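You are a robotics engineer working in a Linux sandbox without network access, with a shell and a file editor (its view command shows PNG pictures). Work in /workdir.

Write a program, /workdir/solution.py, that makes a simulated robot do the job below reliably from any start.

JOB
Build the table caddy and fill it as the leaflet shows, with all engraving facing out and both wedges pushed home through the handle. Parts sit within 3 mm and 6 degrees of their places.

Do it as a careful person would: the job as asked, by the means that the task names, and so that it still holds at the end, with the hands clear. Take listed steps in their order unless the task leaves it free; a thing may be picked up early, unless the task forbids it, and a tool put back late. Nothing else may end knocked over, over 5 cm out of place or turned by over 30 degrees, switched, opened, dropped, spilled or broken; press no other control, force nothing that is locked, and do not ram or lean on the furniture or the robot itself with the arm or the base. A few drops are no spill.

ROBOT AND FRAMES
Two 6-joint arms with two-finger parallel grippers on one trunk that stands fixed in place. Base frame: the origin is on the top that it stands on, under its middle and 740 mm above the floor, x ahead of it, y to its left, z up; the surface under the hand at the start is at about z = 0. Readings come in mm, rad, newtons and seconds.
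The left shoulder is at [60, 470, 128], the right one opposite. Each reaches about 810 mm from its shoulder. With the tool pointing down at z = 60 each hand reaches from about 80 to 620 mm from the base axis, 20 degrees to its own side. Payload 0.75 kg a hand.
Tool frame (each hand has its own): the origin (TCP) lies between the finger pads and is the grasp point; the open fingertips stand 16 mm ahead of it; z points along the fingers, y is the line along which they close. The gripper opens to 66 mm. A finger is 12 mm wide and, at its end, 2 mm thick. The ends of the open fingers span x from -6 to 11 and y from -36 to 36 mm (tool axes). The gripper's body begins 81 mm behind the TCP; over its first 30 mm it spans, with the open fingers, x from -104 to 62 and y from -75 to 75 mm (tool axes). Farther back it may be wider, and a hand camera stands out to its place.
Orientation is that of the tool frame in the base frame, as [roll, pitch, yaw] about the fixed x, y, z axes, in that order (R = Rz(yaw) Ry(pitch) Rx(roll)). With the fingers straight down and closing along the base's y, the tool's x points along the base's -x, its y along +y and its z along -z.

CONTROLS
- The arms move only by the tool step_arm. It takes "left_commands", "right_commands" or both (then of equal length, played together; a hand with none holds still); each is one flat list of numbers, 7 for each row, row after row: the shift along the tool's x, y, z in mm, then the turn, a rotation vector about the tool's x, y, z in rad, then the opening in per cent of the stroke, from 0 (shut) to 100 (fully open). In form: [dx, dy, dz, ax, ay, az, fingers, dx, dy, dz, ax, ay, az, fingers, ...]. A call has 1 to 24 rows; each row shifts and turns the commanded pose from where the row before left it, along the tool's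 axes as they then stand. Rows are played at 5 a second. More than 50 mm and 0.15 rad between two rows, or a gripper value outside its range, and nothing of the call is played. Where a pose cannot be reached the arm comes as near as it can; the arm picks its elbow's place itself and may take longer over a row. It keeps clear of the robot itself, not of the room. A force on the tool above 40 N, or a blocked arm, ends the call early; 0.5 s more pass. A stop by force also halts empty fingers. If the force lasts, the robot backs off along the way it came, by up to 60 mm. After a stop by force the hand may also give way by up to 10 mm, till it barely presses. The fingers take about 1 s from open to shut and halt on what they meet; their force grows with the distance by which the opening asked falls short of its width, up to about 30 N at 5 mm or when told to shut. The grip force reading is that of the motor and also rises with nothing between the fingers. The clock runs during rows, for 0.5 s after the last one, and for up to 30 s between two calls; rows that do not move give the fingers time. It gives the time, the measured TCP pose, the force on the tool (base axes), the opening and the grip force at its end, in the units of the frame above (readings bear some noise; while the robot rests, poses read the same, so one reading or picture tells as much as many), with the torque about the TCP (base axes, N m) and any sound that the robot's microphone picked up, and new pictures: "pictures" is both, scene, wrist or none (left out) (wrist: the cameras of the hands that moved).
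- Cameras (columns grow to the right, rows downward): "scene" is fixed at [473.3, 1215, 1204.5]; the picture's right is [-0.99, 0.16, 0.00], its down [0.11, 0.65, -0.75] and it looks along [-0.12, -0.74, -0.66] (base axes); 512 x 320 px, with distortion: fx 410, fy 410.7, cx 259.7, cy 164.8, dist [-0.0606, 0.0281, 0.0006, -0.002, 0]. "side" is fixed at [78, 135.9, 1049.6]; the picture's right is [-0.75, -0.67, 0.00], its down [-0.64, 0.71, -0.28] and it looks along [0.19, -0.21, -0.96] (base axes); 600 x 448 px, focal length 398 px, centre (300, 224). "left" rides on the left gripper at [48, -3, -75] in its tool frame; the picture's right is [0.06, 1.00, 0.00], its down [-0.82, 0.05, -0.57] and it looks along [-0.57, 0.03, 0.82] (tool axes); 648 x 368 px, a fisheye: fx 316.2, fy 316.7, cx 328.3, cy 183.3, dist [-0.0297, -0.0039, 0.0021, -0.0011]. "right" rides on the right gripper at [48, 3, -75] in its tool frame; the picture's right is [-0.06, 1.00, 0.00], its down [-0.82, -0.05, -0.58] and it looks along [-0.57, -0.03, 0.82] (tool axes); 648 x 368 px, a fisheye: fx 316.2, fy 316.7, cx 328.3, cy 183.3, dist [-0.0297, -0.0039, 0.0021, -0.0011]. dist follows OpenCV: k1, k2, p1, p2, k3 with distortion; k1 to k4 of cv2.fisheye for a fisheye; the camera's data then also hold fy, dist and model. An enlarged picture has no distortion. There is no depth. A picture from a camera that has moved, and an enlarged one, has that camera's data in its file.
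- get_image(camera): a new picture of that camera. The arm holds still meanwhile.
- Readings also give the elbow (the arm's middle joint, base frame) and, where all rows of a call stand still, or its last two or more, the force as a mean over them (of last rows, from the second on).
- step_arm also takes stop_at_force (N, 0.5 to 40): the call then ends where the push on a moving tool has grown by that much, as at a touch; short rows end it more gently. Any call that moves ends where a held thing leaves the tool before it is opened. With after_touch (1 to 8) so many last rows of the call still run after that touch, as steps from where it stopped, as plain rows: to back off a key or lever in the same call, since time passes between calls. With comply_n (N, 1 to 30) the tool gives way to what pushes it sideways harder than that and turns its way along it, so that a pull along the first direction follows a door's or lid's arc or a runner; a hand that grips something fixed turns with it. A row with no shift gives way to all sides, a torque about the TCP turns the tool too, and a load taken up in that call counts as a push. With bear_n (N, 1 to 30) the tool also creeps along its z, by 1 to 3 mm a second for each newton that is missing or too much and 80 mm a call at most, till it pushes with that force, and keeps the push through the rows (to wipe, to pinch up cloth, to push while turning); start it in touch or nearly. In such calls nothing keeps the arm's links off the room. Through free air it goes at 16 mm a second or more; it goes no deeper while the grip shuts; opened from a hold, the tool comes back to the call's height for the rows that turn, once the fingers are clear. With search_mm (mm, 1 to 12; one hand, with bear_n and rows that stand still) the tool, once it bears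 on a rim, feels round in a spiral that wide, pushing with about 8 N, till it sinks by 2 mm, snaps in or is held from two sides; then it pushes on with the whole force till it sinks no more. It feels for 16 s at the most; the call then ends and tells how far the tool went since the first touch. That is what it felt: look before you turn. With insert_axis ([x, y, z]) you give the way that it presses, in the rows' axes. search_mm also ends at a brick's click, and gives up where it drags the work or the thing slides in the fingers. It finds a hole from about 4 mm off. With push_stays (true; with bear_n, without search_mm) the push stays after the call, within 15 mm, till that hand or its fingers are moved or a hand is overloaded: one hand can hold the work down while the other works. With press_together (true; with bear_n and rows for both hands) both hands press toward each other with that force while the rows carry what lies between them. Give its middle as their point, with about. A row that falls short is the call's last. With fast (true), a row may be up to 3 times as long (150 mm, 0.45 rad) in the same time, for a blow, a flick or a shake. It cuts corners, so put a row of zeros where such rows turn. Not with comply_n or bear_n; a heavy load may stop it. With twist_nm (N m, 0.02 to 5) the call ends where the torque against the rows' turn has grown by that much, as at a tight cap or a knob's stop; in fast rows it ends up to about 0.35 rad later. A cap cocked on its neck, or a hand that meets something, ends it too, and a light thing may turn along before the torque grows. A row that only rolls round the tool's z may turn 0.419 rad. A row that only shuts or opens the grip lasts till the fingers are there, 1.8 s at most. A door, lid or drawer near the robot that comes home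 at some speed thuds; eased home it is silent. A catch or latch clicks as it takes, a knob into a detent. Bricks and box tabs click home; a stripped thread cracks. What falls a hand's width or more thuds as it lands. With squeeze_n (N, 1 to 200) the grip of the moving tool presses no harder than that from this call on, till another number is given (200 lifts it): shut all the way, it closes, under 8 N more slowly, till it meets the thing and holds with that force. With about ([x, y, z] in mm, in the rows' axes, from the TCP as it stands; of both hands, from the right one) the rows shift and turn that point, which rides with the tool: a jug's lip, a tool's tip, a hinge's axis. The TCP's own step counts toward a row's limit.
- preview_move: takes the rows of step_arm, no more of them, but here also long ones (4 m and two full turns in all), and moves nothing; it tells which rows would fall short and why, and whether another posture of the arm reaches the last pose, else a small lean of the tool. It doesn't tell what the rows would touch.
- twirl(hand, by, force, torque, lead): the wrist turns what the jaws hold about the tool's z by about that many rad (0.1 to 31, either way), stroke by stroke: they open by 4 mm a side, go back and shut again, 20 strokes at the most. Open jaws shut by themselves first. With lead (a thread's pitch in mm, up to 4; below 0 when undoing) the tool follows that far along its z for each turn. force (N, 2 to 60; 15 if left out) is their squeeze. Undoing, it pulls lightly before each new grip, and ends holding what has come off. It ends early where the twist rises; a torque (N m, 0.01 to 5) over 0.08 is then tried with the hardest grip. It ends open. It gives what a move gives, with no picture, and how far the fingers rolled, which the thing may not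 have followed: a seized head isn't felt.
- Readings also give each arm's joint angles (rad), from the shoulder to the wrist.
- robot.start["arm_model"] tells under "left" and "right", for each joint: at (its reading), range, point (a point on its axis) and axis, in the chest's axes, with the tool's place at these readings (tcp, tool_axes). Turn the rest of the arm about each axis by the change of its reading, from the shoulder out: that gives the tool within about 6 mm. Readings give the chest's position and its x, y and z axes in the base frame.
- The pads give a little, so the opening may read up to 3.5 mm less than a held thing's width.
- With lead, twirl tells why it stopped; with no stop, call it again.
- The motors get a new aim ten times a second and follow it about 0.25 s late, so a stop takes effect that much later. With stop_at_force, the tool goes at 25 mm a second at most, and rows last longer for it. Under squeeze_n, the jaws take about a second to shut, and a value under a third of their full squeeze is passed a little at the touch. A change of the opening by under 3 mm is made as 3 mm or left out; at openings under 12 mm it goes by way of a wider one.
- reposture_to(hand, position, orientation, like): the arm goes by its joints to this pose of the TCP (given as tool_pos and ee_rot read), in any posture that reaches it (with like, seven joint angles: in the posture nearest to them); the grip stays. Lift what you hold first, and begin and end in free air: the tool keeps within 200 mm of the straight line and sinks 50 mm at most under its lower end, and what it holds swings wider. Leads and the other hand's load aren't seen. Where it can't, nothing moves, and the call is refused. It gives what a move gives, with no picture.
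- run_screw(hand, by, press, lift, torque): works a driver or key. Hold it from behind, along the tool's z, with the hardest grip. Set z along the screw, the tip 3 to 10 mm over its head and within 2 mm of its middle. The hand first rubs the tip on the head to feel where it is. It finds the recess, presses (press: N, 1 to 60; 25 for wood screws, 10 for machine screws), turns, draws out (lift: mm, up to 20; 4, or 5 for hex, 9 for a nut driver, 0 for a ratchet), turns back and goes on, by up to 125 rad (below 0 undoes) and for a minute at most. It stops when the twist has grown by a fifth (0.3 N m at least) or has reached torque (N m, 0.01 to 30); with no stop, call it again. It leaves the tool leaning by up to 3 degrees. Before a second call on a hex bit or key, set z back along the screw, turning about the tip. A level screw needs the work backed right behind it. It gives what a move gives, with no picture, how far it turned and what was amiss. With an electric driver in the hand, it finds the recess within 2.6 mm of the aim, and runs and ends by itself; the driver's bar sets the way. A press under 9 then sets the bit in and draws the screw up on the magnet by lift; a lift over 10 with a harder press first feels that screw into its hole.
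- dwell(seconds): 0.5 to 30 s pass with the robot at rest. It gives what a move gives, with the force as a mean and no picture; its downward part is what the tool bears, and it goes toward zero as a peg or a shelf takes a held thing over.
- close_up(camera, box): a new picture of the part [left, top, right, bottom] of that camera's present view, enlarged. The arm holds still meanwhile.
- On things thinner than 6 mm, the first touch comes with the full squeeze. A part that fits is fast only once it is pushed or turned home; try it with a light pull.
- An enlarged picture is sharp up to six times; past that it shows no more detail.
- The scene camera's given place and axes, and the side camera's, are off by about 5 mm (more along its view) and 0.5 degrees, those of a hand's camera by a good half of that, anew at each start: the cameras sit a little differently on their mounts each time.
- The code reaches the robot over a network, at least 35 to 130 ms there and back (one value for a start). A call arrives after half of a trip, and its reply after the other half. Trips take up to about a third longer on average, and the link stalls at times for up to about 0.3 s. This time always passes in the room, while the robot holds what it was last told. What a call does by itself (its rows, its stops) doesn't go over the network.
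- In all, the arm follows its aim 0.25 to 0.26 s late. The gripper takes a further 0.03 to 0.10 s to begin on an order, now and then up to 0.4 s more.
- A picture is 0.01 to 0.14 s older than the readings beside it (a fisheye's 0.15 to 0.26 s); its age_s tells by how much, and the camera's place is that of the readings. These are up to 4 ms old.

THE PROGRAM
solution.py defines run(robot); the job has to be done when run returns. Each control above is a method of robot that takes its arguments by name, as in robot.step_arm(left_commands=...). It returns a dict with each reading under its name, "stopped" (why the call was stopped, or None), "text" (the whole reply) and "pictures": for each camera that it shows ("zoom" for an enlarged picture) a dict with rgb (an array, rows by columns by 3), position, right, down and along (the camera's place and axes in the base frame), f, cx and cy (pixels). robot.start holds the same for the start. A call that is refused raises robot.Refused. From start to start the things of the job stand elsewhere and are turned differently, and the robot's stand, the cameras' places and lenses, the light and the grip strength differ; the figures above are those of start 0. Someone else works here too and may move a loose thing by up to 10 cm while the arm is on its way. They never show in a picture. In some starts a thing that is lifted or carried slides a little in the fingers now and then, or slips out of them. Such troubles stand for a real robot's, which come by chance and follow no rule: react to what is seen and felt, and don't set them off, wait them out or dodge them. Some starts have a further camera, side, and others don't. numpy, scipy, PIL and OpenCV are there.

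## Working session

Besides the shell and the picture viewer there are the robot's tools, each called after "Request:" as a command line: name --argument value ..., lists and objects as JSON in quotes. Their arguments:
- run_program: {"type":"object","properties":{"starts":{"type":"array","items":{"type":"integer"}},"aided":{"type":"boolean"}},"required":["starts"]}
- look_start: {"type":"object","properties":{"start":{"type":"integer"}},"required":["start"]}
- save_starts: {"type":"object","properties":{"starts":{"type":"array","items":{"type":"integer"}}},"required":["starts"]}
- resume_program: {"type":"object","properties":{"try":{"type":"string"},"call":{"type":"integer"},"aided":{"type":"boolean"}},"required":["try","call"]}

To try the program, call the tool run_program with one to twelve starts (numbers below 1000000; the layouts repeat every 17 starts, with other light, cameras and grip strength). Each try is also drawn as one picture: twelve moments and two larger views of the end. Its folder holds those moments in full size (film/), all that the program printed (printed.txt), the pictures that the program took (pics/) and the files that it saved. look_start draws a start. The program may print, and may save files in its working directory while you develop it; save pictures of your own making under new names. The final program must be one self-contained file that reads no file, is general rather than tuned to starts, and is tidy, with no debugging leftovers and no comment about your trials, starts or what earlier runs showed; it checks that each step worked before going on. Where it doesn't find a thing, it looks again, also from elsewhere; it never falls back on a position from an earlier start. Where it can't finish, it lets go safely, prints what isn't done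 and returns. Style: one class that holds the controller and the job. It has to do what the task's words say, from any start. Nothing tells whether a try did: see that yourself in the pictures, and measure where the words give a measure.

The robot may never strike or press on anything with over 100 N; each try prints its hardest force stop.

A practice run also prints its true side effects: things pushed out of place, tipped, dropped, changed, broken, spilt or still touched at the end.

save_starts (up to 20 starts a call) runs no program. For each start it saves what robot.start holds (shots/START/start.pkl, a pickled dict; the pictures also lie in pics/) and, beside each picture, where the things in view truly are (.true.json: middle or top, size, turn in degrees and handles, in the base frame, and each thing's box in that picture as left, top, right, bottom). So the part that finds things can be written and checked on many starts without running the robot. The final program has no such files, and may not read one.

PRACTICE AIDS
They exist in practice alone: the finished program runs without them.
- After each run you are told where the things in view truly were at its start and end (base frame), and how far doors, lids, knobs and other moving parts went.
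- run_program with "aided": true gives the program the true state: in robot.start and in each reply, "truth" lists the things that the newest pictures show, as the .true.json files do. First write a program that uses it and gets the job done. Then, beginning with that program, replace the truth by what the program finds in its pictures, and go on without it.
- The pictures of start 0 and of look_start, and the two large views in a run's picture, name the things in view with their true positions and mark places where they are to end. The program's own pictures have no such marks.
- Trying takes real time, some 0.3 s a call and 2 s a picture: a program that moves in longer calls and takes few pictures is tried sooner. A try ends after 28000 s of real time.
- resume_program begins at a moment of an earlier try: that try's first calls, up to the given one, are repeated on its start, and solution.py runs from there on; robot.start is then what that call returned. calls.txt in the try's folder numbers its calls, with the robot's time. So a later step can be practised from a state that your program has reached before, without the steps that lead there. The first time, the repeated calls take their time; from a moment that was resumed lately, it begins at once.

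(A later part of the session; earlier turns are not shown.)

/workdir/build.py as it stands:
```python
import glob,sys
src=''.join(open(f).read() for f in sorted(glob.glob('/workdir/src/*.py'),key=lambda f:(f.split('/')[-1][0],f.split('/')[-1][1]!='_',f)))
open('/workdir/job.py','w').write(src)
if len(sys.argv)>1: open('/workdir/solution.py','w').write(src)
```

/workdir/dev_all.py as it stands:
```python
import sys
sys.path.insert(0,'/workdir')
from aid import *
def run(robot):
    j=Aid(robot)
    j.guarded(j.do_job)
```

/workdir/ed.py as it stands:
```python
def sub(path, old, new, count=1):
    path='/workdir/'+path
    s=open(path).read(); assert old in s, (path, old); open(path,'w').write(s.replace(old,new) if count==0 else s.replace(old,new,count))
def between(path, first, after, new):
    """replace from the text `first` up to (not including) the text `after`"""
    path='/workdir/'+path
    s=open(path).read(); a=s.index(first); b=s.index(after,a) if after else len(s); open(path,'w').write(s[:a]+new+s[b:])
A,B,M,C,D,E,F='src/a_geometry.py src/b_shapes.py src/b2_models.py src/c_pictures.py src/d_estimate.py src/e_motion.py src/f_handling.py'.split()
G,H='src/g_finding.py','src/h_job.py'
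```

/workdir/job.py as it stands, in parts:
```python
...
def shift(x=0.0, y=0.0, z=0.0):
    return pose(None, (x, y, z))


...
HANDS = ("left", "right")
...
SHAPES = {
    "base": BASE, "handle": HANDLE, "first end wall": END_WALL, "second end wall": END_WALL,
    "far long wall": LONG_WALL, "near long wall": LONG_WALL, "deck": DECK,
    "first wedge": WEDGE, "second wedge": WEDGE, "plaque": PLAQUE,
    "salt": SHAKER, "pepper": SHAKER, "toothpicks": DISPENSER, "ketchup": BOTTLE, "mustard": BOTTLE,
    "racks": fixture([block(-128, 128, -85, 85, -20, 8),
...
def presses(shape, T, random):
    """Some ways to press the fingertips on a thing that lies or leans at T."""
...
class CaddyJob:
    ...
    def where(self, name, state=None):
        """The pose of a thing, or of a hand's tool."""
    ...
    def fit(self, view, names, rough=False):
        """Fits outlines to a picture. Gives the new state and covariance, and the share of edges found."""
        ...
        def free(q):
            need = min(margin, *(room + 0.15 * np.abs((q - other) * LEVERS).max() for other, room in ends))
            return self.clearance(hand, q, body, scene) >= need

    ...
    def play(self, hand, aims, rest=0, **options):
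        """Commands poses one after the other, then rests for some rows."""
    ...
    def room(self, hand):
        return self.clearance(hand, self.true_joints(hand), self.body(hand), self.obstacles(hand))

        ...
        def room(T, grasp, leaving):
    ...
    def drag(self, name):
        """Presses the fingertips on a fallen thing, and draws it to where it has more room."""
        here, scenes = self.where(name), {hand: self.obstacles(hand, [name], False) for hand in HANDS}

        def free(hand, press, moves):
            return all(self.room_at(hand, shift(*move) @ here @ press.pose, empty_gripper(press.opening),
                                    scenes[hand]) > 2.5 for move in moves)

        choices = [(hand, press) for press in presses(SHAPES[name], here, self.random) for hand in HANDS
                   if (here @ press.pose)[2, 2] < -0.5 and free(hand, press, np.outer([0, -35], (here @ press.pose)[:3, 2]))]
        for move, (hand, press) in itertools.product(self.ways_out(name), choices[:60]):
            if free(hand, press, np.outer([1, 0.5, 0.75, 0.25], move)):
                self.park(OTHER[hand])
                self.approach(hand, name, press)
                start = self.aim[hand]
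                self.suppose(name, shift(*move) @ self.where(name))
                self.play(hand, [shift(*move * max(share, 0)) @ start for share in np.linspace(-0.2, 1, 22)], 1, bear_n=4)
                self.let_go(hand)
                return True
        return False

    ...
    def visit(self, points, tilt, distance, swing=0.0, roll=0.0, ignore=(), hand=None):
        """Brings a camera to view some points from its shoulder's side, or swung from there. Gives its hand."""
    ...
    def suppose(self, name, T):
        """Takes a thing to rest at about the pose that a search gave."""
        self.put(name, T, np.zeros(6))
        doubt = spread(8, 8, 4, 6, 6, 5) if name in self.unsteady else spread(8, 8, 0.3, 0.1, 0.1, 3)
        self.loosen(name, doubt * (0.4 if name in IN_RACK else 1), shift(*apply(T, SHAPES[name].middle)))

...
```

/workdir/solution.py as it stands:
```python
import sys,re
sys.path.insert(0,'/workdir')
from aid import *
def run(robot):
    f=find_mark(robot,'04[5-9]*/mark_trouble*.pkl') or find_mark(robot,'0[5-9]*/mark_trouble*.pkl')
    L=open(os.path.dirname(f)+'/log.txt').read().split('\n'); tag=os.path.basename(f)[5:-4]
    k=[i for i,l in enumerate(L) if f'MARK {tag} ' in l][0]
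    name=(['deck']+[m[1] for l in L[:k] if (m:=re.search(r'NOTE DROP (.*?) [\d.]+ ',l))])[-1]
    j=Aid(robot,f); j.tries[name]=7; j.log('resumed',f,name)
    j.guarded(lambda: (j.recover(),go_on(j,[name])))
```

```bash
cd /workdir && awk 'length>120{print FILENAME": "FNR": "length": "$0}' src/*.py; python3 -m pyflakes job.py 2>&1 | head; python3 - <<'EOF'
import ast,re,collections
s=open('/workdir/job.py').read(); t=ast.parse(s)
names=[]
for n in ast.walk(t):
    if isinstance(n,(ast.FunctionDef,)): names.append(n.name)
for n in t.body:
    if isinstance(n,ast.Assign):
        for x in n.targets:
            for y in ast.walk(x):
                if isinstance(y,ast.Name): names.append(y.id)
    if isinstance(n,(ast.Import,ast.ImportFrom)):
        names+=[a.asname or a.name for a in n.names]
print([n for n in set(names) if len(re.findall(r'\b'+n+r'\b',s))<2])
# unused args
for n in ast.walk(t):
    if isinstance(n,ast.FunctionDef):
        used={x.id for x in ast.walk(n) if isinstance(x,ast.Name)}
        for a in n.args.args:
            if a.arg not in used and a.arg not in('self','_'): print('unused arg',n.name,a.arg)
        st={x.id for x in ast.walk(n) if isinstance(x,ast.Name) and isinstance(x.ctx,ast.Store)}; ld={x.id for x in ast.walk(n) if isinstance(x,ast.Name) and isinstance(x.ctx,ast.Load)}
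        if st-ld-{'_'}: print('unused var',n.name,st-ld-{'_'})
EOF
cat src/a_geometry.py
```

```text
src/d_estimate.py: 249: 123:         for name in sorted(fit.share, key=lambda name: (self.things[name].parent not in (None, *HANDS), -fit.count[name])):
src/f_handling.py: 172: 125:                    if (here @ press.pose)[2, 2] < -0.5 and free(hand, press, np.outer([0, -35], (here @ press.pose)[:3, 2]))]
src/f_handling.py: 179: 122:                 self.play(hand, [shift(*move * max(share, 0)) @ start for share in np.linspace(-0.2, 1, 22)], 1, bear_n=4)
src/g_finding.py: 16: 122:         hand = self.visit(np.array([[*place, 0.0]]), 20 + abs(swing) / 3, 350, swing, ignore=list(self.things), hand=hand)
src/h_job.py: 110: 124:         """Stands a held thing on the table or in its rack. If it is held awkwardly, it is laid down where there is room."""
python3.13: No module named pyflakes
['__init__']
"""Builds the table caddy and fills it.

The hand cameras fit outline models of the parts to their pictures. One Kalman filter holds the
poses of all things together with the calibration of both arms, so that every picture also tells
where the fingers truly are. Lengths are in mm, poses are 4 x 4 matrices, and a twist is a shift
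followed by a rotation vector.
"""
import functools
import itertools
from types import SimpleNamespace as Record

import cv2
import numpy as np
from scipy.linalg import block_diag
from scipy.sparse.csgraph import dijkstra
from scipy.spatial import ConvexHull
from scipy.spatial.transform import Rotation

DEG = np.pi / 180
X, Y, Z = np.eye(3)


# ---------------------------------------------------------------- poses

def rot(vector):
    return cv2.Rodrigues(np.array(vector, float))[0]


def rotvec(R):
    axis = np.array([R[2, 1] - R[1, 2], R[0, 2] - R[2, 0], R[1, 0] - R[0, 1]]) / 2
    sine, cosine = np.linalg.norm(axis), (np.trace(R) - 1) / 2
    if cosine < -0.99:
        return Rotation.from_matrix(R).as_rotvec()
    return axis * np.arctan2(sine, cosine) / max(sine, 1e-12)


def pose(R=None, p=(0, 0, 0)):
    T = np.eye(4)
    T[:3, 3] = p
    if R is not None:
        T[:3, :3] = R
    return T


def shift(x=0.0, y=0.0, z=0.0):
    return pose(None, (x, y, z))


def turn(axis, degrees):
    return pose(rot(np.eye(3)["xyz".index(axis)] * degrees * DEG))


def inv(T):
    return pose(T[:3, :3].T, -T[:3, :3].T @ T[:3, 3])


def apply(T, points):
    return np.asarray(points, float) @ T[:3, :3].T + T[:3, 3]


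def screw(twist):
    return pose(rot(twist[3:]), rot(twist[3:] / 2) @ twist[:3])


def gap(A, B):
    """The step from pose A to pose B, in A's axes."""
    D = inv(A) @ B
    return np.r_[D[:3, 3], rotvec(D[:3, :3])]


def span(A, B):
    """How far apart two poses are, counting a turn by the way it moves a hand's length."""
    step = gap(A, B)
    return np.linalg.norm(step[:3]) + 150 * np.linalg.norm(step[3:])


def blend(A, B, share):
    step = gap(A, B) * share
    return A @ pose(rot(step[3:]), step[:3])


def adjoint(T):
    R, (x, y, z) = T[:3, :3], T[:3, 3]
    A = np.zeros((6, 6))
    A[:3, :3] = A[3:, 3:] = R
    A[:3, 3:] = np.array([[0, -z, y], [z, 0, -x], [-y, x, 0]]) @ R
    return A


def unit(v):
    return v / (np.linalg.norm(v, axis=-1, keepdims=True) + 1e-12)


def heading(v):
    return np.arctan2(v[1], v[0]) / DEG


DOWN = turn("y", 180)
UPRIGHT = turn("x", 90)


# ---------------------------------------------------------------- convex solids

def lattice(xs, ys, zs):
    return np.array(list(itertools.product(xs, ys, zs)), float)


def corners(x0, x1, y0, y1, z0, z1):
    return lattice((x0, x1), (y0, y1), (z0, z1))


def solid(points, step=8.0):
    """A convex solid: ten bounding planes, and points along its edges."""
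    points = np.unique(np.array(points, float), axis=0)
    planes = np.unique(np.round(ConvexHull(points).equations, 6) + 0.0, axis=0)
    on = np.abs(points @ planes[:, :3].T + planes[:, 3]) < 1e-2
    rim = [np.linspace(points[i], points[j], int(np.linalg.norm(points[i] - points[j]) / step) + 2)
           for i, j in itertools.combinations(range(len(points)), 2) if (on[i] & on[j]).sum() >= 2]
    return Record(planes=np.resize(planes, (10, 4)), points=np.unique(np.vstack(rim), axis=0))


def block(*limits, step=8.0):
    return solid(corners(*limits), step)


def column(radius, z0, z1, top=None):
    angles = np.arange(8) * 45 * DEG
    return solid([(1.04 * r * np.cos(a), 1.04 * r * np.sin(a), z)
                  for r, z in ((radius, z0), (top or radius, z1)) for a in angles])


def placed(T, solids):
    """The planes of solids that stand at T, as an array of solids by planes by 4."""
    return np.array([s.planes for s in solids]) @ inv(T)


def gather(parts):
    """The planes and the points of (pose, solids) pairs."""
    return Record(planes=np.vstack([placed(T, solids) for T, solids in parts]),
                  points=np.vstack([apply(T, s.points) for T, solids in parts for s in solids]))


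def distances(planes, points):
    """How far each point lies outside the nearest solid."""
    flat = planes.reshape(-1, 4).astype(np.float32)
    heights = flat[:, :3] @ points.T.astype(np.float32) + flat[:, 3:]
    return heights.reshape(len(planes), 10, len(points)).max(1).min(0)


def first_cuts(planes, eye, points, margin):
    """The share of the way from the eye to each point that is free of solids."""
    start = (planes[..., :3] @ eye + planes[..., 3] - margin)[..., None]
    end = planes[..., :3] @ points.T + planes[..., 3:] - margin
    near = ~((start > 0) & (end > 0)).any(1).all(1)
    start, end = start[near], end[near]
    where = start / np.where(np.abs(start - end) < 1e-9, 1e-9, start - end)
    enter = np.where(start > end, where, 0).max(1)
    leave = np.where(start < end, where, 1).min(1)
    return np.where(enter < leave, enter, 1).min(0, initial=1)


def blocked(planes, eye, points, margin):
    return first_cuts(planes, eye, points, margin) < 1


def rest_heights(planes, points):
    """How far each of some clouds of points has to be raised to rest on the solids or on the table."""
    eye = np.r_[np.median(points[:, 0, :2], axis=0), 1e5]
    steps = np.arange(-250, 251, 5.0)
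    heights = np.array([1 - first_cuts(planes, eye, lattice([eye[0] + step], eye[1] + steps, [0]), 0)
                        for step in steps]) * eye[2]
    index = np.clip((points[..., :2] - eye[:2] + 252.5) // 5, 0, 100).astype(int)
    return (heights[index[..., 0], index[..., 1]] - points[..., 2]).max(1)


# ---------------------------------------------------------------- the arms

HANDS = ("left", "right")
OTHER = {"left": "right", "right": "left"}
SHOULDER = {"left": np.array([60.0, 470, 128]), "right": np.array([60.0, -470, 128])}
ELBOW, FOREARM, TOOL = np.array([59.55, 0, 300]), 300.0, 199.7
JOINT_LOW = np.array([-2.6, -1.3, 0.42, -2.3, 0.25, -3.0])
JOINT_HIGH = np.array([2.6, 1.18, 2.9, 2.3, 2.15, 3.0])
STROKE = 66.0
TIP, PAD = 16.0, 2.5

FINGER = solid([*corners(-3.5, 8.5, 0, 2, TIP, TIP), *corners(-26, 32, 5, 29, -40, -58)], 4.0)
PALM = [block(-22, 27, -75, 75, -96, -76), block(-20, 25, -48, 48, -76, -56),
        block(-108, -55, -27, 27, -137, -86), block(42, 64, -13, 13, -98, -76),
        block(-60, 27, -35, 35, -205, -96, step=20)]
UPPER_ARM = [block(-35, 80, -45, 45, 60, 335, step=40)]
LOWER_ARM = [block(-32, 32, -38, 38, -30, FOREARM + 25, step=25)]


def arm_frames(hand, q):
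    """The frames of the six joints and of the tool."""
    frames, T = [], pose(None, SHOULDER[hand])
    for angle, axis, link in zip(q, (2, 1, 1, 2, 1, 2), (0, 0, ELBOW, (0, 0, FOREARM), 0, 0)):
        T = T @ pose(rot(np.eye(3)[axis] * angle), link)
        frames.append(T)
    return frames + [T @ shift(z=TOOL)]


def arm_joints(hand, T):
    """The joint angles for a tool pose, with the elbow up and the wrist bent forward."""
    x, y, z = T[:3, 3] - TOOL * T[:3, 2] - SHOULDER[hand]
    upper, crook = np.linalg.norm(ELBOW), np.arctan2(ELBOW[0], ELBOW[2])
    cosine = (x * x + y * y + z * z - upper ** 2 - FOREARM ** 2) / (2 * upper * FOREARM)
    bend = np.arccos(np.clip(cosine, -1, 1))
    waist = np.arctan2(y, x)
    lean = (np.arctan2(np.hypot(x, y), z) - crook
            - np.arctan2(FOREARM * np.sin(bend), upper + FOREARM * np.cos(bend)))
    M = (rot((0, 0, waist)) @ rot((0, lean + bend + crook, 0))).T @ T[:3, :3]
    return np.array([waist, lean, bend + crook, np.arctan2(M[1, 2], M[0, 2]),
                     np.arccos(np.clip(M[2, 2], -1, 1)), np.arctan2(M[2, 1], -M[2, 0])])


def joint_twists(frames):
    """The tool's twist about the base's origin for a turn of each joint."""
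    axes = np.array([T[:3, k] for T, k in zip(frames, (2, 1, 1, 2, 1, 2))])
    return np.vstack([np.cross([T[:3, 3] for T in frames[:6]], axes).T, axes.T])


def joint_loads(frames, twists):
    """The moment of the arm's weight about each joint, in kg m."""
    masses = np.array([apply(frames[1], ELBOW / 2), apply(frames[2], (0, 0, FOREARM / 2)),
                       apply(frames[6], (-10, 0, -110))])
    rise = twists[2] + masses[:, 1:2] * twists[3] - masses[:, 0:1] * twists[4]
    carried = np.array([[1, 1, 0, 0, 0, 0], [1, 1, 1, 0, 0, 0], [1, 1, 1, 1, 1, 1]])
    return -0.8 * (rise * carried).sum(0) / 1000


def gripper(tool, opening):
    """The (pose, solids) pairs of a gripper, the fingers first."""
    return [(tool @ np.diag([1.0, side, 1, 1]) @ shift(y=opening / 2), [FINGER]) for side in (1, -1)] + [(tool, PALM)]


@functools.lru_cache
def empty_gripper(opening):
    return gather(gripper(np.eye(4), opening))


def links(hand, q):
    frames = arm_frames(hand, q)
    return [(frames[1], UPPER_ARM), (frames[2], LOWER_ARM)]
```

```bash
cd /workdir && cat > e1.py <<'EOF'
from ed import *
sub(D,'''        for name in sorted(fit.share, key=lambda name: (self.things[name].parent not in (None, *HANDS), -fit.count[name])):
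''','''        for name in sorted(fit.share, key=lambda n: (self.things[n].parent not in (None, *HANDS), -fit.count[n])):
''')
sub(F,'''        choices = [(hand, press) for press in presses(SHAPES[name], here, self.random) for hand in HANDS
                   if (here @ press.pose)[2, 2] < -0.5 and free(hand, press, np.outer([0, -35], (here @ press.pose)[:3, 2]))]
''','''        ways = [(press, (here @ press.pose)[:3, 2]) for press in presses(SHAPES[name], here, self.random)]
        choices = [(hand, press) for press, way in ways for hand in HANDS
                   if way[2] < -0.5 and free(hand, press, np.outer([0, -35], way))]
''')
sub(F,'''                start = self.aim[hand]
                self.suppose(name, shift(*move) @ self.where(name))
                self.play(hand, [shift(*move * max(share, 0)) @ start for share in np.linspace(-0.2, 1, 22)], 1, bear_n=4)
''','''                self.suppose(name, shift(*move) @ self.where(name))
                shares = np.maximum(np.linspace(-0.2, 1, 22), 0)
                self.play(hand, [shift(*move * share) @ self.aim[hand] for share in shares], 1, bear_n=4)
''')
sub(G,'''        hand = self.visit(np.array([[*place, 0.0]]), 20 + abs(swing) / 3, 350, swing, ignore=list(self.things), hand=hand)
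''','''        hand = self.visit(np.array([[*place, 0.0]]), 20 + abs(swing) / 3, 350, swing, 0, list(self.things), hand)
''')
sub(H,'''Stands a held thing on the table or in its rack. If it is held awkwardly, it is laid down where there is room.''','''Stands a held thing on the table or in its rack, or else lays it down where there is room.''')
EOF
python3 e1.py && python3 build.py && awk 'length>120' job.py; cp dev_all.py solution.py; cat sm.py; python3 -c "
used=set([*range(0,9),*range(11,15),16,24,25,28,*range(34,47),48,49,50,57,*range(61,65),66,69,71,74,76,79,81,85,87,89,90,92,93,94,98])
import collections; print(sorted(collections.Counter(u%17 for u in used).items()))"
```

```text
# sm.py RUNNO : one line per part: attempts (E/e = entered or not, S/s = sank or not), time, errors
import sys,re,glob
for f in sorted(glob.glob(f'/workdir/runs/{sys.argv[1]}*/log.txt'),key=lambda f:int(re.findall(r'start(\d+)',f)[0])):
    out=[]; cur=None; last=''
    for l in open(f):
        m=re.match(r'\[(\d+)\] (ENTER|SINK) (.*?) [\d.]+ (?:-?[\d.]+ )?(True|False)',l)
        if m:
            if m[3]!=cur: cur=m[3]; out.append(' '+''.join(w[:3].capitalize() for w in cur.split()[:2])+':')
            c=m[2][0]; out.append(c if m[4]=='True' else c.lower())
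        if re.match(r'\w*Error',l) or re.search(r'\] (STOP|NOTE)',l): out.append(' <'+l.strip()[:150]+'>')
        if l[0]=='[': last=l.split(']')[0][1:]
    print(f.split('/')[-2],last+'s',''.join(out))
[(0, 3), (1, 3), (2, 3), (3, 3), (4, 3), (5, 3), (6, 4), (7, 4), (8, 5), (9, 2), (10, 2), (11, 5), (12, 3), (13, 4), (14, 2), (15, 2), (16, 2)]
```

Request:
run_program --starts '[111,112,116,117,118,119]' --aided true

```text
start 111: the program ran to its end; ended at 2056 s after 1076 calls; force stops 0; side effects: none; picture: runs/061_start111/film.png
truly, at the start (base frame, mm): caddy base middle [219.0, 0.0, 5.0], turned 127.0 degrees; caddy end wall middle [190.0, 245.0, 40.0], turned -90.0 degrees; engraved caddy wall middle [300.0, 245.0, 37.0], turned -90.0 degrees; caddy end wall middle [245.0, 245.0, 40.0], turned -90.0 degrees; engraved caddy wall middle [355.0, 245.0, 37.0], turned -90.0 degrees; caddy handle middle [410.0, 245.0, 75.0], turned -90.0 degrees; ketchup bottle middle [449.0, -313.0, 73.0], turned -120.0 degrees; mustard bottle middle [383.0, -190.0, 73.0], turned 77.0 degrees; salt shaker middle [274.0, -550.0, 44.0], turned 51.0 degrees; pepper shaker middle [288.0, -484.0, 44.0], turned -64.0 degrees; toothpick dispenser middle [365.0, -439.0, 44.0], turned -130.0 degrees; caddy deck middle [265.0, -290.0, 23.0], turned -90.0 degrees; caddy wedge middle [395.0, -37.0, 24.0], turned -90.0 degrees; caddy wedge middle [395.0, -102.0, 24.0], turned -90.0 degrees; menu plaque middle [395.0, 50.0, 64.0], turned -90.0 degrees; caddy leaflet middle [544.0, -15.0, 133.0], turned -93.0 degrees
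truly, at the end (base frame, mm): caddy base middle [219.0, 17.0, 5.0], turned 180.0 degrees; caddy end wall middle [315.0, 16.0, 34.0], turned -90.0 degrees; engraved caddy wall middle [219.0, -39.0, 31.0], turned 0.0 degrees; caddy end wall middle [123.0, 18.0, 34.0], turned -90.0 degrees; engraved caddy wall middle [220.0, 73.0, 31.0], turned 180.0 degrees; caddy handle middle [219.0, 17.0, 69.0], turned 0.0 degrees; ketchup bottle middle [284.0, -13.0, 84.0], turned -9.0 degrees; mustard bottle middle [152.0, -12.0, 84.0], turned 94.0 degrees; salt shaker middle [285.0, 43.0, 55.0], turned -132.0 degrees; pepper shaker middle [153.0, 44.0, 55.0], turned 58.0 degrees; toothpick dispenser middle [219.0, -20.0, 54.0], turned -31.0 degrees; caddy deck middle [219.0, 17.0, 63.0], turned 180.0 degrees; caddy wedge middle [195.0, 18.0, 82.0], turned -91.0 degrees; caddy wedge middle [243.0, 18.0, 82.0], turned -90.0 degrees; menu plaque middle [219.0, 64.0, 67.0], turned 180.0 degrees

start 112: the program ran to its end; ended at 2256 s after 1290 calls; force stops 0; side effects: none; picture: runs/061_start112/film.png
truly, at the start (base frame, mm): caddy base middle [199.0, -98.0, 5.0], turned -86.0 degrees; caddy end wall middle [190.0, 195.0, 40.0], turned -90.0 degrees; engraved caddy wall middle [300.0, 195.0, 37.0], turned -90.0 degrees; caddy end wall middle [245.0, 195.0, 40.0], turned -90.0 degrees; engraved caddy wall middle [355.0, 195.0, 37.0], turned -90.0 degrees; caddy handle middle [410.0, 195.0, 75.0], turned -90.0 degrees; ketchup bottle middle [382.0, -510.0, 73.0], turned 110.0 degrees; mustard bottle middle [388.0, -228.0, 73.0], turned -94.0 degrees; salt shaker middle [411.0, -394.0, 44.0], turned 88.0 degrees; pepper shaker middle [182.0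, -549.0, 44.0], turned -39.0 degrees; toothpick dispenser middle [381.0, -449.0, 44.0], turned 88.0 degrees; caddy deck middle [265.0, -340.0, 23.0], turned -90.0 degrees; caddy wedge middle [395.0, -87.0, 24.0], turned -90.0 degrees; caddy wedge middle [395.0, -152.0, 24.0], turned -90.0 degrees; menu plaque middle [395.0, 0.0, 64.0], turned -90.0 degrees; size block middle [250.0, 830.0, 71.0], turned -82.0 degrees
truly, at the end (base frame, mm): caddy base middle [220.0, 19.0, 5.0], turned -2.0 degrees; caddy end wall middle [316.0, 17.0, 34.0], turned -92.0 degrees; engraved caddy wall middle [219.0, -37.0, 31.0], turned -2.0 degrees; caddy end wall middle [124.0, 22.0, 34.0], turned -92.0 degrees; engraved caddy wall middle [222.0, 75.0, 31.0], turned 178.0 degrees; caddy handle middle [220.0, 19.0, 69.0], turned -2.0 degrees; ketchup bottle middle [286.0, -10.0, 84.0], turned -125.0 degrees; mustard bottle middle [154.0, -6.0, 84.0], turned -64.0 degrees; salt shaker middle [288.0, 45.0, 55.0], turned 102.0 degrees; pepper shaker middle [156.0, 49.0, 55.0], turned 134.0 degrees; toothpick dispenser middle [220.0, -17.0, 54.0], turned -136.0 degrees; caddy deck middle [220.0, 20.0, 63.0], turned 178.0 degrees; caddy wedge middle [196.0, 22.0, 82.0], turned -92.0 degrees; caddy wedge middle [244.0, 20.0, 82.0], turned -92.0 degrees; menu plaque middle [221.0, 67.0, 67.0], turned 178.0 degrees

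start 116: the program ran to its end; ended at 1856 s after 1035 calls; force stops 0; side effects: none; picture: runs/061_start116/film.png
truly, at the start (base frame, mm): caddy base middle [205.0, -32.0, 5.0], turned -122.0 degrees; caddy end wall middle [240.0, 245.0, 40.0], turned -90.0 degrees; engraved caddy wall middle [350.0, 245.0, 37.0], turned -90.0 degrees; caddy end wall middle [295.0, 245.0, 40.0], turned -90.0 degrees; engraved caddy wall middle [405.0, 245.0, 37.0], turned -90.0 degrees; caddy handle middle [460.0, 245.0, 75.0], turned -90.0 degrees; ketchup bottle middle [599.0, -408.0, 73.0], turned -123.0 degrees; mustard bottle middle [427.0, -210.0, 73.0], turned 170.0 degrees; salt shaker middle [516.0, -280.0, 44.0], turned -1.0 degrees; pepper shaker middle [292.0, -569.0, 44.0], turned 107.0 degrees; toothpick dispenser middle [267.0, -444.0, 44.0], turned -74.0 degrees; caddy deck middle [315.0, -290.0, 23.0], turned -90.0 degrees; caddy wedge middle [445.0, -37.0, 24.0], turned -90.0 degrees; caddy wedge middle [445.0, -102.0, 24.0], turned -90.0 degrees; menu plaque middle [445.0, 50.0, 64.0], turned -90.0 degrees
truly, at the end (base frame, mm): caddy base middle [228.0, 18.0, 5.0], turned -179.0 degrees; caddy end wall middle [324.0, 21.0, 34.0], turned -89.0 degrees; engraved caddy wall middle [229.0, -38.0, 31.0], turned 1.0 degrees; caddy end wall middle [132.0, 16.0, 34.0], turned -89.0 degrees; engraved caddy wall middle [226.0, 74.0, 31.0], turned -179.0 degrees; caddy handle middle [227.0, 18.0, 69.0], turned 2.0 degrees; ketchup bottle middle [296.0, -8.0, 84.0], turned -6.0 degrees; mustard bottle middle [164.0, -13.0, 84.0], turned -168.0 degrees; salt shaker middle [294.0, 49.0, 55.0], turned -158.0 degrees; pepper shaker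 middle [161.0, 45.0, 55.0], turned -174.0 degrees; toothpick dispenser middle [230.0, -18.0, 54.0], turned 24.0 degrees; caddy deck middle [228.0, 18.0, 63.0], turned -178.0 degrees; caddy wedge middle [204.0, 19.0, 82.0], turned -88.0 degrees; caddy wedge middle [252.0, 20.0, 82.0], turned -88.0 degrees; menu plaque middle [226.0, 66.0, 67.0], turned -178.0 degrees

start 117: the program ran to its end; ended at 1811 s after 995 calls; force stops 0; side effects: none; picture: runs/061_start117/film.png
truly, at the start (base frame, mm): caddy base middle [186.0, -67.0, 5.0], turned -64.0 degrees; caddy end wall middle [190.0, 245.0, 40.0], turned -90.0 degrees; engraved caddy wall middle [300.0, 245.0, 37.0], turned -90.0 degrees; caddy end wall middle [245.0, 245.0, 40.0], turned -90.0 degrees; engraved caddy wall middle [355.0, 245.0, 37.0], turned -90.0 degrees; caddy handle middle [410.0, 245.0, 75.0], turned -90.0 degrees; ketchup bottle middle [341.0, -555.0, 73.0], turned -152.0 degrees; mustard bottle middle [399.0, -189.0, 73.0], turned 80.0 degrees; salt shaker middle [378.0, -365.0, 44.0], turned -136.0 degrees; pepper shaker middle [437.0, -451.0, 44.0], turned 36.0 degrees; toothpick dispenser middle [339.0, -474.0, 44.0], turned 167.0 degrees; caddy deck middle [265.0, -290.0, 23.0], turned -90.0 degrees; caddy wedge middle [395.0, -37.0, 24.0], turned -90.0 degrees; caddy wedge middle [395.0, -102.0, 24.0], turned -90.0 degrees; menu plaque middle [395.0, 50.0, 64.0], turned -90.0 degrees; caddy leaflet middle [550.0, 40.0, 133.0], turned -89.0 degrees
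truly, at the end (base frame, mm): caddy base middle [220.0, 17.0, 5.0], turned 0.0 degrees; caddy end wall middle [316.0, 18.0, 34.0], turned -90.0 degrees; engraved caddy wall middle [220.0, -39.0, 31.0], turned 0.0 degrees; caddy end wall middle [123.0, 16.0, 34.0], turned -90.0 degrees; engraved caddy wall middle [219.0, 73.0, 31.0], turned -180.0 degrees; caddy handle middle [219.0, 17.0, 69.0], turned 0.0 degrees; ketchup bottle middle [286.0, -11.0, 84.0], turned -104.0 degrees; mustard bottle middle [154.0, -11.0, 84.0], turned 104.0 degrees; salt shaker middle [286.0, 46.0, 55.0], turned -112.0 degrees; pepper shaker middle [152.0, 45.0, 55.0], turned 163.0 degrees; toothpick dispenser middle [219.0, -19.0, 54.0], turned -60.0 degrees; caddy deck middle [219.0, 17.0, 63.0], turned -179.0 degrees; caddy wedge middle [196.0, 18.0, 82.0], turned -90.0 degrees; caddy wedge middle [244.0, 19.0, 82.0], turned -90.0 degrees; menu plaque middle [219.0, 64.0, 67.0], turned -179.0 degrees

start 118: the program ran to its end; ended at 1380 s after 731 calls; force stops 15, the hardest at 47 N; side effects: none; picture: runs/061_start118/film.png
truly, at the start (base frame, mm): caddy base middle [250.0, 21.0, 5.0], turned 173.0 degrees; caddy end wall middle [240.0, 245.0, 40.0], turned -90.0 degrees; engraved caddy wall middle [350.0, 245.0, 37.0], turned -90.0 degrees; caddy end wall middle [295.0, 245.0, 40.0], turned -90.0 degrees; engraved caddy wall middle [405.0, 245.0, 37.0], turned -90.0 degrees; caddy handle middle [460.0, 245.0, 75.0], turned -90.0 degrees; ketchup bottle middle [644.0, -406.0, 73.0], turned -172.0 degrees; mustard bottle middle [374.0, -105.0, 73.0], turned -151.0 degrees; salt shaker middle [371.0, -502.0, 44.0], turned -122.0 degrees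; pepper shaker middle [159.0, -96.0, 44.0], turned 144.0 degrees; toothpick dispenser middle [466.0, -256.0, 44.0], turned 34.0 degrees; caddy deck middle [315.0, -290.0, 23.0], turned -90.0 degrees; caddy wedge middle [445.0, -37.0, 24.0], turned -90.0 degrees; caddy wedge middle [445.0, -102.0, 24.0], turned -90.0 degrees; menu plaque middle [445.0, 50.0, 64.0], turned -90.0 degrees; caddy leaflet middle [614.0, 10.0, 133.0], turned -90.0 degrees
truly, at the end (base frame, mm): caddy base middle [230.0, 8.0, 5.0], turned -176.0 degrees; caddy end wall middle [326.0, 16.0, 34.0], turned -86.0 degrees; engraved caddy wall middle [235.0, -48.0, 31.0], turned 4.0 degrees; caddy end wall middle [135.0, 1.0, 34.0], turned -86.0 degrees; engraved caddy wall middle [226.0, 64.0, 31.0], turned -176.0 degrees; caddy handle middle [231.0, 8.0, 69.0], turned 4.0 degrees; ketchup bottle middle [644.0, -406.0, 73.0], turned -172.0 degrees; mustard bottle middle [536.0, -344.0, 73.0], turned 171.0 degrees; salt shaker middle [371.0, -502.0, 44.0], turned -122.0 degrees; pepper shaker middle [494.0, -465.0, 44.0], turned 72.0 degrees; toothpick dispenser middle [466.0, -256.0, 44.0], turned 34.0 degrees; caddy deck middle [231.0, 8.0, 63.0], turned -176.0 degrees; caddy wedge middle [207.0, 8.0, 82.0], turned -85.0 degrees; caddy wedge middle [445.0, -102.0, 24.0], turned -90.0 degrees; menu plaque middle [405.0, 265.0, 64.0], turned -90.0 degrees
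Stopped, since the left arm was stopped: stopped in row 6 (left hand): the force on the tool passed its limit at 43 N (the readings are from after the stop); the commanded pose is now the measured one. Not in place: first wedge, salt, pepper, toothpicks, ketchup, mustard, plaque.

start 119: the program ran to its end; ended at 2049 s after 1092 calls; force stops 0; side effects: none; picture: runs/061_start119/film.png
truly, at the start (base frame, mm): caddy base middle [244.0, -34.0, 5.0], turned 148.0 degrees; caddy end wall middle [240.0, 245.0, 40.0], turned -90.0 degrees; engraved caddy wall middle [350.0, 245.0, 37.0], turned -90.0 degrees; caddy end wall middle [295.0, 245.0, 40.0], turned -90.0 degrees; engraved caddy wall middle [405.0, 245.0, 37.0], turned -90.0 degrees; caddy handle middle [460.0, 245.0, 75.0], turned -90.0 degrees; ketchup bottle middle [156.0, -211.0, 73.0], turned -103.0 degrees; mustard bottle middle [430.0, -214.0, 73.0], turned -83.0 degrees; salt shaker middle [242.0, -450.0, 44.0], turned 36.0 degrees; pepper shaker middle [558.0, -278.0, 44.0], turned 161.0 degrees; toothpick dispenser middle [518.0, -362.0, 44.0], turned -139.0 degrees; caddy deck middle [315.0, -290.0, 23.0], turned -90.0 degrees; caddy wedge middle [445.0, -37.0, 24.0], turned -90.0 degrees; caddy wedge middle [445.0, -102.0, 24.0], turned -90.0 degrees; menu plaque middle [445.0, 50.0, 64.0], turned -90.0 degrees; caddy leaflet middle [600.0, 28.0, 133.0], turned -91.0 degrees
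truly, at the end (base frame, mm): caddy base middle [220.0, 16.0, 5.0], turned -179.0 degrees; caddy end wall middle [316.0, 18.0, 34.0], turned -89.0 degrees; engraved caddy wall middle [222.0, -40.0, 31.0], turned 1.0 degrees; caddy end wall middle [124.0, 14.0, 34.0], turned -89.0 degrees; engraved caddy wall middle [219.0, 72.0, 31.0], turned -179.0 degrees; caddy handle middle [220.0, 16.0, 69.0], turned 1.0 degrees; ketchup bottle middle [287.0, -11.0, 84.0], turned -47.0 degrees; mustard bottle middle [156.0, -14.0, 84.0], turned -59.0 degrees; salt shaker middle [286.0, 45.0, 55.0], turned 72.0 degrees; pepper shaker middle [155.0, 42.0, 55.0], turned -80.0 degrees; toothpick dispenser middle [221.0, -20.0, 54.0], turned -50.0 degrees; caddy deck middle [220.0, 16.0, 63.0], turned -179.0 degrees; caddy wedge middle [196.0, 16.0, 82.0], turned -89.0 degrees; caddy wedge middle [244.0, 17.0, 82.0], turned -89.0 degrees; menu plaque middle [218.0, 62.0, 67.0], turned -179.0 degrees
```

```bash
cd /workdir; python3 sm.py 061 | cut -c1-900; grep -n "MARK" runs/061_start118/log.txt | tail -22 | head -12; sed -n "$(grep -n 'MARK second_wedge' runs/061_start118/log.txt | cut -d: -f1),+45p" runs/061_start118/log.txt | cut -c1-330
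```

```text
061_start111 2056s  Han:ES FirEnd:ES SecEnd:ES NeaLon:ESSeeeES FarLon:ESSES Dec:ESS Pla:ESS SecWed:ESS FirWed:ESS Sal:ESS Pep:eESS Too:ESS Ket:ESS Mus:ESS Pla:ESS
061_start112 2256s  Han:ES FirEnd:ES SecEnd:ES NeaLon:ESSEsEseEsES FarLon:ESSES Dec:ESS Pla:eESS SecWed:ESS FirWed:ESS Sal:ESS Pep:ESS Too:ESS Ket:ESS Mus:ESS Pla:eeeeeESS
061_start116 1856s  Han:ES FirEnd:ES SecEnd:ES NeaLon:ESSES FarLon:ESSES Dec:ESS Pla:eeESseESS SecWed:ESS FirWed:ESS Sal:ESS Pep:ESS Too:ESS Ket:ESS Mus:ESS Pla:ESS
061_start117 1811s  Han:eES FirEnd:ES SecEnd:ES NeaLon:ESSES FarLon:ESSeES Dec:ESS Pla:ESS SecWed:ESS FirWed:ESS Sal:ESS Pep:ESS Too:ESS Ket:ESS Mus:ESS Pla:ESS
061_start118 1380s  <[181] NOTE aside pepper> Pep:ESS <[246] NOTE aside mustard> Mus:ESS Han:ES FirEnd:ES SecEnd:ES NeaLon:ESSeES FarLon:ESSES Dec:ESS Pla:eESS <[1163] STOP stopped in row 4 (left hand): the force on the tool passed its limit at 45 N (the readings are from after the stop); the commanded pose is> <[1163] NOTE the left arm was stopped: stopped in row 4 (left hand): the force on the tool passed its limit at 45 N (the readings are from after the st> <[1165] STOP stopped in row 6 (left hand): the force on the tool passed its limit at 41 N (the readings are from after the stop); the commanded pose is> <[1165] NOTE the left arm was stopped: stopped in row 6 (left hand): the force on the tool passed its limit at 41 N (the readings are from after the st> <[1168] STOP stopped in row 6 (left hand): the force on the tool passed its limit at 40 N (the readings are from after the stop)
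061_start119 2049s  Han:eES FirEnd:ES SecEnd:ES NeaLon:ESSeeeES FarLon:ESSeES Dec:ESS Pla:ESS SecWed:ESS FirWed:ESS Sal:ESS Pep:ESS Too:ESS Ket:ESS Mus:ESS Pla:ESS
608:[919] MARK far_long_wall call 477
631:[962] MARK held_deck call 496
672:[1041] MARK deck call 544
689:[1069] MARK held_plaque call 558
739:[1163] MARK trouble604 call 604
743:[1165] MARK trouble606 call 606
747:[1168] MARK trouble608 call 608
751:[1171] MARK trouble610 call 610
776:[1211] MARK held_second_wedge call 630
816:[1270] MARK second_wedge call 670
838:[1308] MARK trouble688 call 688
842:[1311] MARK trouble690 call 690
[1270] MARK second_wedge call 670
[1279] realign left 0.1 False
[1287] watch left [-25, 42, 285, 0] True got -25 42 277
[1287] fit 208 left rough {'first wedge': (0.87, 24)} 0.11s
[1287] CHECK first wedge 30 True [447.8 -96.3  25.2] n [-1.   -0.01  0.  ]
[1290] watch left [-70, 18, 285, 0] True got -71 16 293
[1290] fit 209 left rough {'base': (1.0, 83), 'handle': (0.9, 61), 'second wedge': (1.0, 14), 'deck': (0.9, 344)} 0.20s
[1290] CHECK base 0 True [232.   12.3   5.1] n [-0.01 -0.    1.  ]
[1290] GRASP none left first wedge 0 0.0s
[1290] GRASP left first wedge 2.7 w 5.6 at [-7. 23.  0.] skew [0. 0. 0.] q [-46.  52.  54. -41.  47.  65.] [-59.   8. 117. -56.  22.  73.] z [ 0.01 -0.71 -0.71] [ 0.07 -0.7  -0.71] 0.0s
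[1290] GRASP left first wedge 2.7 w 5.6 at [-7. 23.  0.] skew [0. 0. 0.] q [-46.  52.  54. -41.  47.  65.] [-59.   8. 117. -56.  22.  73.] z [ 0.01 -0.71 -0.71] [ 0.07 -0.7  -0.71] 0.0s
[1290] approach left first wedge [448. -87.  32.] z [ 0.01 -0.71 -0.71] y [ 1.    0.01 -0.  ]
[1295] fit 210 left rough {'first wedge': (0.96, 24)} 0.02s
[1300]    run left err [ -1.65   5.84 -13.7 ] [ 1.25  1.18 -0.11] q [ 0.32  0.58  1.02 -0.02  0.35  0.29] F [-6.3, 7.0, 1.0]
[1300]       miss 14.28
[1303]    run left err [-0.89  0.25 -1.31] [-0.17 -0.08  0.25] q [-0.08 -0.29  0.89 -0.45 -0.78  0.43] F [-5.6, 6.1, 0.7]
[1303]       miss 1.34
[1303] fit 211 left rough {'first wedge': (0.32, 22)} 0.02s
[1303] fit 211 left rough {} 0.00s
[1303]       miss 1.96
[1308] STOP stopped in row 4 (left hand): the force on the tool passed its limit at 47 N (the readings are from after the stop); the commanded pose is now the measured one ["left joints allow a turn about the tool's z of: [1.92, -4.189]", 'stops so far: 5, the hardest at 47 N', 'stopped in row 4 (left hand): the force on the too
[1308] NOTE the left arm was stopped: stopped in row 4 (left hand): the force on the tool passed its limit at 47 N (the readings are from after the stop); the commanded pose is now the measured one | RuntimeError step fetch pick pick seize seize close_on let_go play play
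[1308] MARK trouble688 call 688
[1309] realign left 0.8 False
[1311] STOP stopped in row 6 (left hand): the force on the tool passed its limit at 40 N (the readings are from after the stop); the commanded pose is now the measured one ["left joints allow a turn about the tool's z of: [1.745, -4.189]", 'stops so far: 6, the hardest at 47 N', 'stopped in row 6 (left hand): the force on the to
[1311] NOTE the left arm was stopped: stopped in row 6 (left hand): the force on the tool passed its limit at 40 N (the readings are from after the stop); the commanded pose is now the measured one | RuntimeError recover slide play play
[1311] MARK trouble690 call 690
[1312] realign left 0.6 False
[1314] STOP stopped in row 6 (left hand): the force on the tool passed its limit at 43 N (the readings are from after the stop); the commanded pose is now the measured one ["left joints allow a turn about the tool's z of: [1.745, -4.189]", 'stops so far: 7, the hardest at 47 N', 'stopped in row 6 (left hand): the force on the to
[1314] NOTE the left arm was stopped: stopped in row 6 (left hand): the force on the tool passed its limit at 43 N (the readings are from after the stop); the commanded pose is now the measured one | RuntimeError recover slide play play
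[1314] MARK trouble692 call 692
[1315] realign left 0.2 False
[1316] STOP stopped in row 6 (left hand): the force on the tool passed its limit at 44 N (the readings are from after the stop); the commanded pose is now the measured one ["left joints allow a turn about the tool's z of: [1.745, -4.189]", 'stops so far: 8, the hardest at 47 N', 'stopped in row 6 (left hand): the force on the to
[1316] NOTE the left arm was stopped: stopped in row 6 (left hand): the force on the tool passed its limit at 44 N (the readings are from after the stop); the commanded pose is now the measured one | RuntimeError recover slide play play
[1316] MARK trouble694 call 694
[1317] realign left 0.6 False
[1319] STOP stopped in row 6 (left hand): the force on the tool passed its limit at 43 N (the readings are from after the stop); the commanded pose is now the measured one ["left joints allow a turn about the tool's z of: [1.745, -4.189]", 'stops so far: 9, the hardest at 47 N', 'stopped in row 6 (left hand): the force on the to
[1319] NOTE the left arm was stopped: stopped in row 6 (left hand): the force on the tool passed its limit at 43 N (the readings are from after the stop); the commanded pose is now the measured one | RuntimeError recover slide play play
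[1319] MARK trouble696 call 696
[1320] realign left 0.2 False
[1322] STOP stopped in row 6 (left hand): the held thing left the tool; the commanded pose is now the measured one ["left joints allow a turn about the tool's z of: [1.745, -4.363]", 'stops so far: 9, the hardest at 47 N', 'stopped in row 6 (left hand): the held thing left the tool; the commanded pose is now the measured one']
[1322] NOTE the left arm was stopped: stopped in row 6 (left hand): the held thing left the tool; the commanded pose is now the measured one | RuntimeError recover slide play play
[1322] MARK trouble698 call 698
[1322] realign left 0.7 False
[1331] realign left 1.0 False
[1333] watch left [-25, 42, 285, 0] True got -25 44 268
```

```bash
cd /workdir && sed -n 715,780p runs/061_start118/log.txt | cut -c1-250 | grep -v STOP; sed -n '/MARK trouble698/,$p' runs/061_start118/log.txt | cut -c1-200 | grep -v STOP | head -50; sed -n 600,611p runs/061_start118/calls.txt | cut -c1-300
```

```text
[1119] SINK plaque 10 True [ 0.1  0.5 -3.7  0.3  0.5 -4.2] F [2.2, -0.8, 0.6] base [ 233.   19. -178.]
[1121] SINK plaque 0 True [1.4 0.3 0.3 1.5 0.3 0.1] F [2.4, 0.1, 8.6] base [ 233.   19. -178.]
[1135] realign left 0.2 False
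[1139] watch left [-22, 42, 285, 0] True got -22 42 279
[1139] fit 184 left rough {'second wedge': (0.92, 24), 'first wedge': (1.0, 23)} 0.12s
[1139] CHECK second wedge 30 True [447.2 -31.1  24.8] n [-1.   -0.01  0.  ]
[1144] realign left 2.7 False
[1144] watch left [-69, 18, 285, 0] True got -69 16 295
[1144] fit 185 left rough {'base': (1.0, 86), 'handle': (0.94, 64), 'deck': (0.91, 348)} 0.28s
[1144] CHECK base 0 True [232.6  18.9   5.1] n [-0.01 -0.    1.  ]
[1144] GRASP none left second wedge 0 0.0s
[1144] GRASP left second wedge 2.4 w 5.6 at [-7. 23.  0.] skew [0. 0. 0.] q [-42.  42.  73. -50.  43.  79.] [-64.   5. 122. -57.  20.  73.] z [ 0.01 -0.71 -0.71] [ 0.03 -0.7  -0.71] 0.0s
[1144] GRASP left second wedge 2.4 w 5.6 at [-7. 23.  0.] skew [0. 0. 0.] q [-42.  42.  73. -50.  43.  79.] [-64.   5. 122. -57.  20.  73.] z [ 0.01 -0.71 -0.71] [ 0.03 -0.7  -0.71] 0.0s
[1144] approach left second wedge [447. -22.  32.] z [ 0.01 -0.71 -0.71] y [ 1.    0.01 -0.  ]
[1150] fit 186 left rough {'second wedge': (0.92, 24), 'first wedge': (0.75, 8)} 0.03s
[1154]    run left err [ -2.28   5.77 -12.49] [ 0.89  1.08 -0.18] q [ 0.37  0.6   1.07 -0.3   0.21  0.75] F [-5.5, 5.3, 1.3]
[1154]       miss 13.39
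[1157]    run left err [ 1.08 -0.59  0.37] [ 0.18 -0.05  0.06] q [-0.03  0.17 -0.5   0.53  0.15 -0.58] F [-5.4, 5.1, 1.1]
[1157]       miss 1.27
[1157] fit 187 left rough {'second wedge': (0.42, 24)} 0.03s
[1157] fit 187 left rough {} 0.01s
[1157]       miss 0.9
[1163] NOTE the left arm was stopped: stopped in row 4 (left hand): the force on the tool passed its limit at 45 N (the readings are from after the stop); the commanded pose is now the measured one | RuntimeError step fetch pick pick seize seize clos
[1163] MARK trouble604 call 604
[1164] realign left 0.8 False
[1165] NOTE the left arm was stopped: stopped in row 6 (left hand): the force on the tool passed its limit at 41 N (the readings are from after the stop); the commanded pose is now the measured one | RuntimeError recover slide play play
[1165] MARK trouble606 call 606
[1166] realign left 0.4 False
[1168] NOTE the left arm was stopped: stopped in row 6 (left hand): the force on the tool passed its limit at 40 N (the readings are from after the stop); the commanded pose is now the measured one | RuntimeError recover slide play play
[1168] MARK trouble608 call 608
[1169] realign left 0.2 False
[1171] NOTE the left arm was stopped: stopped in row 6 (left hand): the force on the tool passed its limit at 40 N (the readings are from after the stop); the commanded pose is now the measured one | RuntimeError recover slide play play
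[1171] MARK trouble610 call 610
[1172] realign left 3.5 False
[1180] realign left 1.0 False
[1181] watch left [-22, 42, 285, 0] True got -22 43 273
[1181] fit 188 left rough {'second wedge': (0.92, 24), 'first wedge': (1.0, 21)} 0.13s
[1181] CHECK second wedge 30 True [447.2 -31.6  25. ] n [-1.   -0.01  0.  ]
[1186] realign left 0.9 False
[1186] watch left [-69, 18, 285, 0] True got -70 16 294
[1186] fit 189 left rough {'base': (1.0, 86), 'handle': (0.92, 64), 'deck': (0.91, 344)} 0.19s
[1186] CHECK base 0 True [232.4  18.9   5.1] n [-0.01 -0.    1.  ]
[1186] GRASP none left second wedge 0 0.0s
[1186] GRASP left second wedge 2.3 w 5.6 at [-7. 23.  0.] skew [0. 0. 0.] q [ -41.   41.   74.  -50.   43. -100.] [ -64.    5.  123.  -59.   19. -105.] z [ 0.01 -0.7  -0.71] [ 0.03 -0.7  -0.71] 0.1s
[1186] GRASP left second wedge 2.3 w 5.6 at [-7. 23.  0.] skew [0. 0. 0.] q [ -41.   41.   74.  -50.   43. -100.] [ -64.    5.  123.  -59.   19. -105.] z [ 0.01 -0.7  -0.71] [ 0.03 -0.7  -0.71] 0.0s
[1186] approach left second wedge [447. -23.  32.] z [ 0.01 -0.7  -0.71] y [-1.   -0.01  0.  ]
[1196] fit 190 left rough {'second wedge': (0.5, 24)} 0.02s
[1196] fit 190 left rough {} 0.00s
[1201]    run left err [ -1.3    4.84 -12.07] [1.07 0.86 0.07] q [ 0.24  0.68  0.75  0.24 -0.03  0.12] F [-2.3, 2.3, 0.4]
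[1201]       miss 12.33
[1204]    run left err [-1.66  1.66 -0.09] [-0.13  0.46 -0.02] q [ 0.14 -0.27  0.58 -0.53  0.21  0.34] F [-4.8, 4.6, 0.1]
[1204]       miss 2.12
[1206]    run left err [-0.38  0.6   0.81] [ 0.02  0.11 -0.26] q [ 0.09 -0.07 -0.05  0.04  0.4   0.07] F [-3.8, 3.2, 0.3]
[1206]       miss 0.47
[1206] fit 191 left rough {'second wedge': (0.63, 24)} 0.03s
[1206]       miss 1.76
[1210] SEIZED left second wedge opening 4.4
[1211] MARK held_second_wedge call 630
[1225] watch right [175, 45, 320] True got 152 40 308
[1225] fit 192 left rough {'base': (0.77, 8), 'handle': (0.91, 60), 'second wedge': (1.0, 10), 'deck': (0.98, 166)} 0.18s
[1225] fit 193 right rough {'base': (1.0, 60), 'handle': (0.97, 100), 'second wedge': (0.93, 46), 'deck': (0.94, 310)} 0.20s
[1228] watch right [150, 35, 320] True got 150 32 301
[1322] MARK trouble698 call 698
[1322] realign left 0.7 False
[1331] realign left 1.0 False
[1333] watch left [-25, 42, 285, 0] True got -25 44 268
[1333] fit 212 left rough {'first wedge': (0.85, 24)} 0.14s
[1333] CHECK first wedge 30 True [447.9 -96.5  25.3] n [-1.   -0.01 -0.  ]
[1336] watch left [-70, 18, 285, 0] True got -73 16 294
[1336] fit 213 left rough {'base': (1.0, 84), 'handle': (0.91, 61), 'second wedge': (1.0, 14), 'deck': (0.91, 342)} 0.23s
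[1336] CHECK base 0 True [231.8  12.2   5.1] n [-0.01 -0.    1.  ]
[1336] GRASP none left first wedge 0 0.0s
[1336] GRASP left first wedge 0.7 w 5.6 at [-7. 23.  0.] skew [0. 0. 0.] q [-47.  52.  54. -41.  47.  64.] [-59.   8. 117. -55.  22.  73.] z [ 0.01 -0.7  -0.71] [ 0.07 -0.7  -0.71] 0.0s
[1336] GRASP left first wedge 0.7 w 5.6 at [-7. 23.  0.] skew [0. 0. 0.] q [-47.  52.  54. -41.  47.  64.] [-59.   8. 117. -55.  22.  73.] z [ 0.01 -0.7  -0.71] [ 0.07 -0.7  -0.71] 0.0s
[1336] approach left first wedge [448. -88.  32.] z [ 0.01 -0.7  -0.71] y [1.   0.01 0.  ]
[1341] fit 214 left rough {'first wedge': (1.0, 24)} 0.02s
[1346]    run left err [ -1.84   6.92 -12.93] [0.97 1.2  0.19] q [ 0.38  0.13  1.87 -0.54 -0.19  0.65] F [-4.5, 4.9, 0.5]
[1346]       miss 14.43
[1349]    run left err [ 1.32 -0.58 -2.28] [ 0.26 -0.16 -0.32] q [ 0.04  0.64 -0.9   0.4   0.43 -0.04] F [-6.5, 7.6, 1.2]
[1349]       miss 1.8
[1352]    run left err [ 0.42  0.75 -1.5 ] [ 0.36  0.13 -0.26] q [ 0.09  0.31 -0.47  0.37  0.57 -0.17] F [-6.6, 6.2, 0.7]
[1352]       miss 1.72
[1352] fit 215 left rough {'first wedge': (1.0, 22)} 0.02s
[1352]       miss 1.99
[1357] NOTE the left arm was stopped: stopped in row 4 (left hand): the force on the tool passed its limit at 46 N (the readings are from after the stop); the commanded pose is now the measured one | 
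[1357] MARK trouble717 call 717
[1358] realign left 0.6 False
[1360] NOTE the left arm was stopped: stopped in row 7 (left hand): the force on the tool passed its limit at 40 N (the readings are from after the stop); the commanded pose is now the measured one | 
[1360] MARK trouble719 call 719
[1361] realign left 0.6 False
[1363] NOTE the left arm was stopped: stopped in row 6 (left hand): the force on the tool passed its limit at 40 N (the readings are from after the stop); the commanded pose is now the measured one | 
[1363] MARK trouble721 call 721
[1363] realign left 0.3 False
[1365] NOTE the left arm was stopped: stopped in row 6 (left hand): the force on the tool passed its limit at 40 N (the readings are from after the stop); the commanded pose is now the measured one | 
[1365] MARK trouble723 call 723
[1366] realign left 0.2 False
[1368] NOTE the left arm was stopped: stopped in row 6 (left hand): the force on the tool passed its limit at 44 N (the readings are from after the stop); the commanded pose is now the measured one | 
[1368] MARK trouble725 call 725
[1369] realign left 0.8 False
[1370] NOTE the left arm was stopped: stopped in row 6 (left hand): the force on the tool passed its limit at 43 N (the readings are from after the stop); the commanded pose is now the measured one | 
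[1370] MARK trouble727 call 727
[1371] realign left 1.7 False
[1380] cpu 112
600 1157.1 s close_up
601 1158.6 s step_arm
602 1160.1 s step_arm
603 1161.3 s step_arm
604 1162.8 s step_arm
605 1163.6 s reposture_to
606 1165.4 s step_arm
607 1166.3 s reposture_to
608 1168.0 s step_arm
609 1168.9 s reposture_to
610 1170.7 s step_arm
611 1171.5 s reposture_to
```

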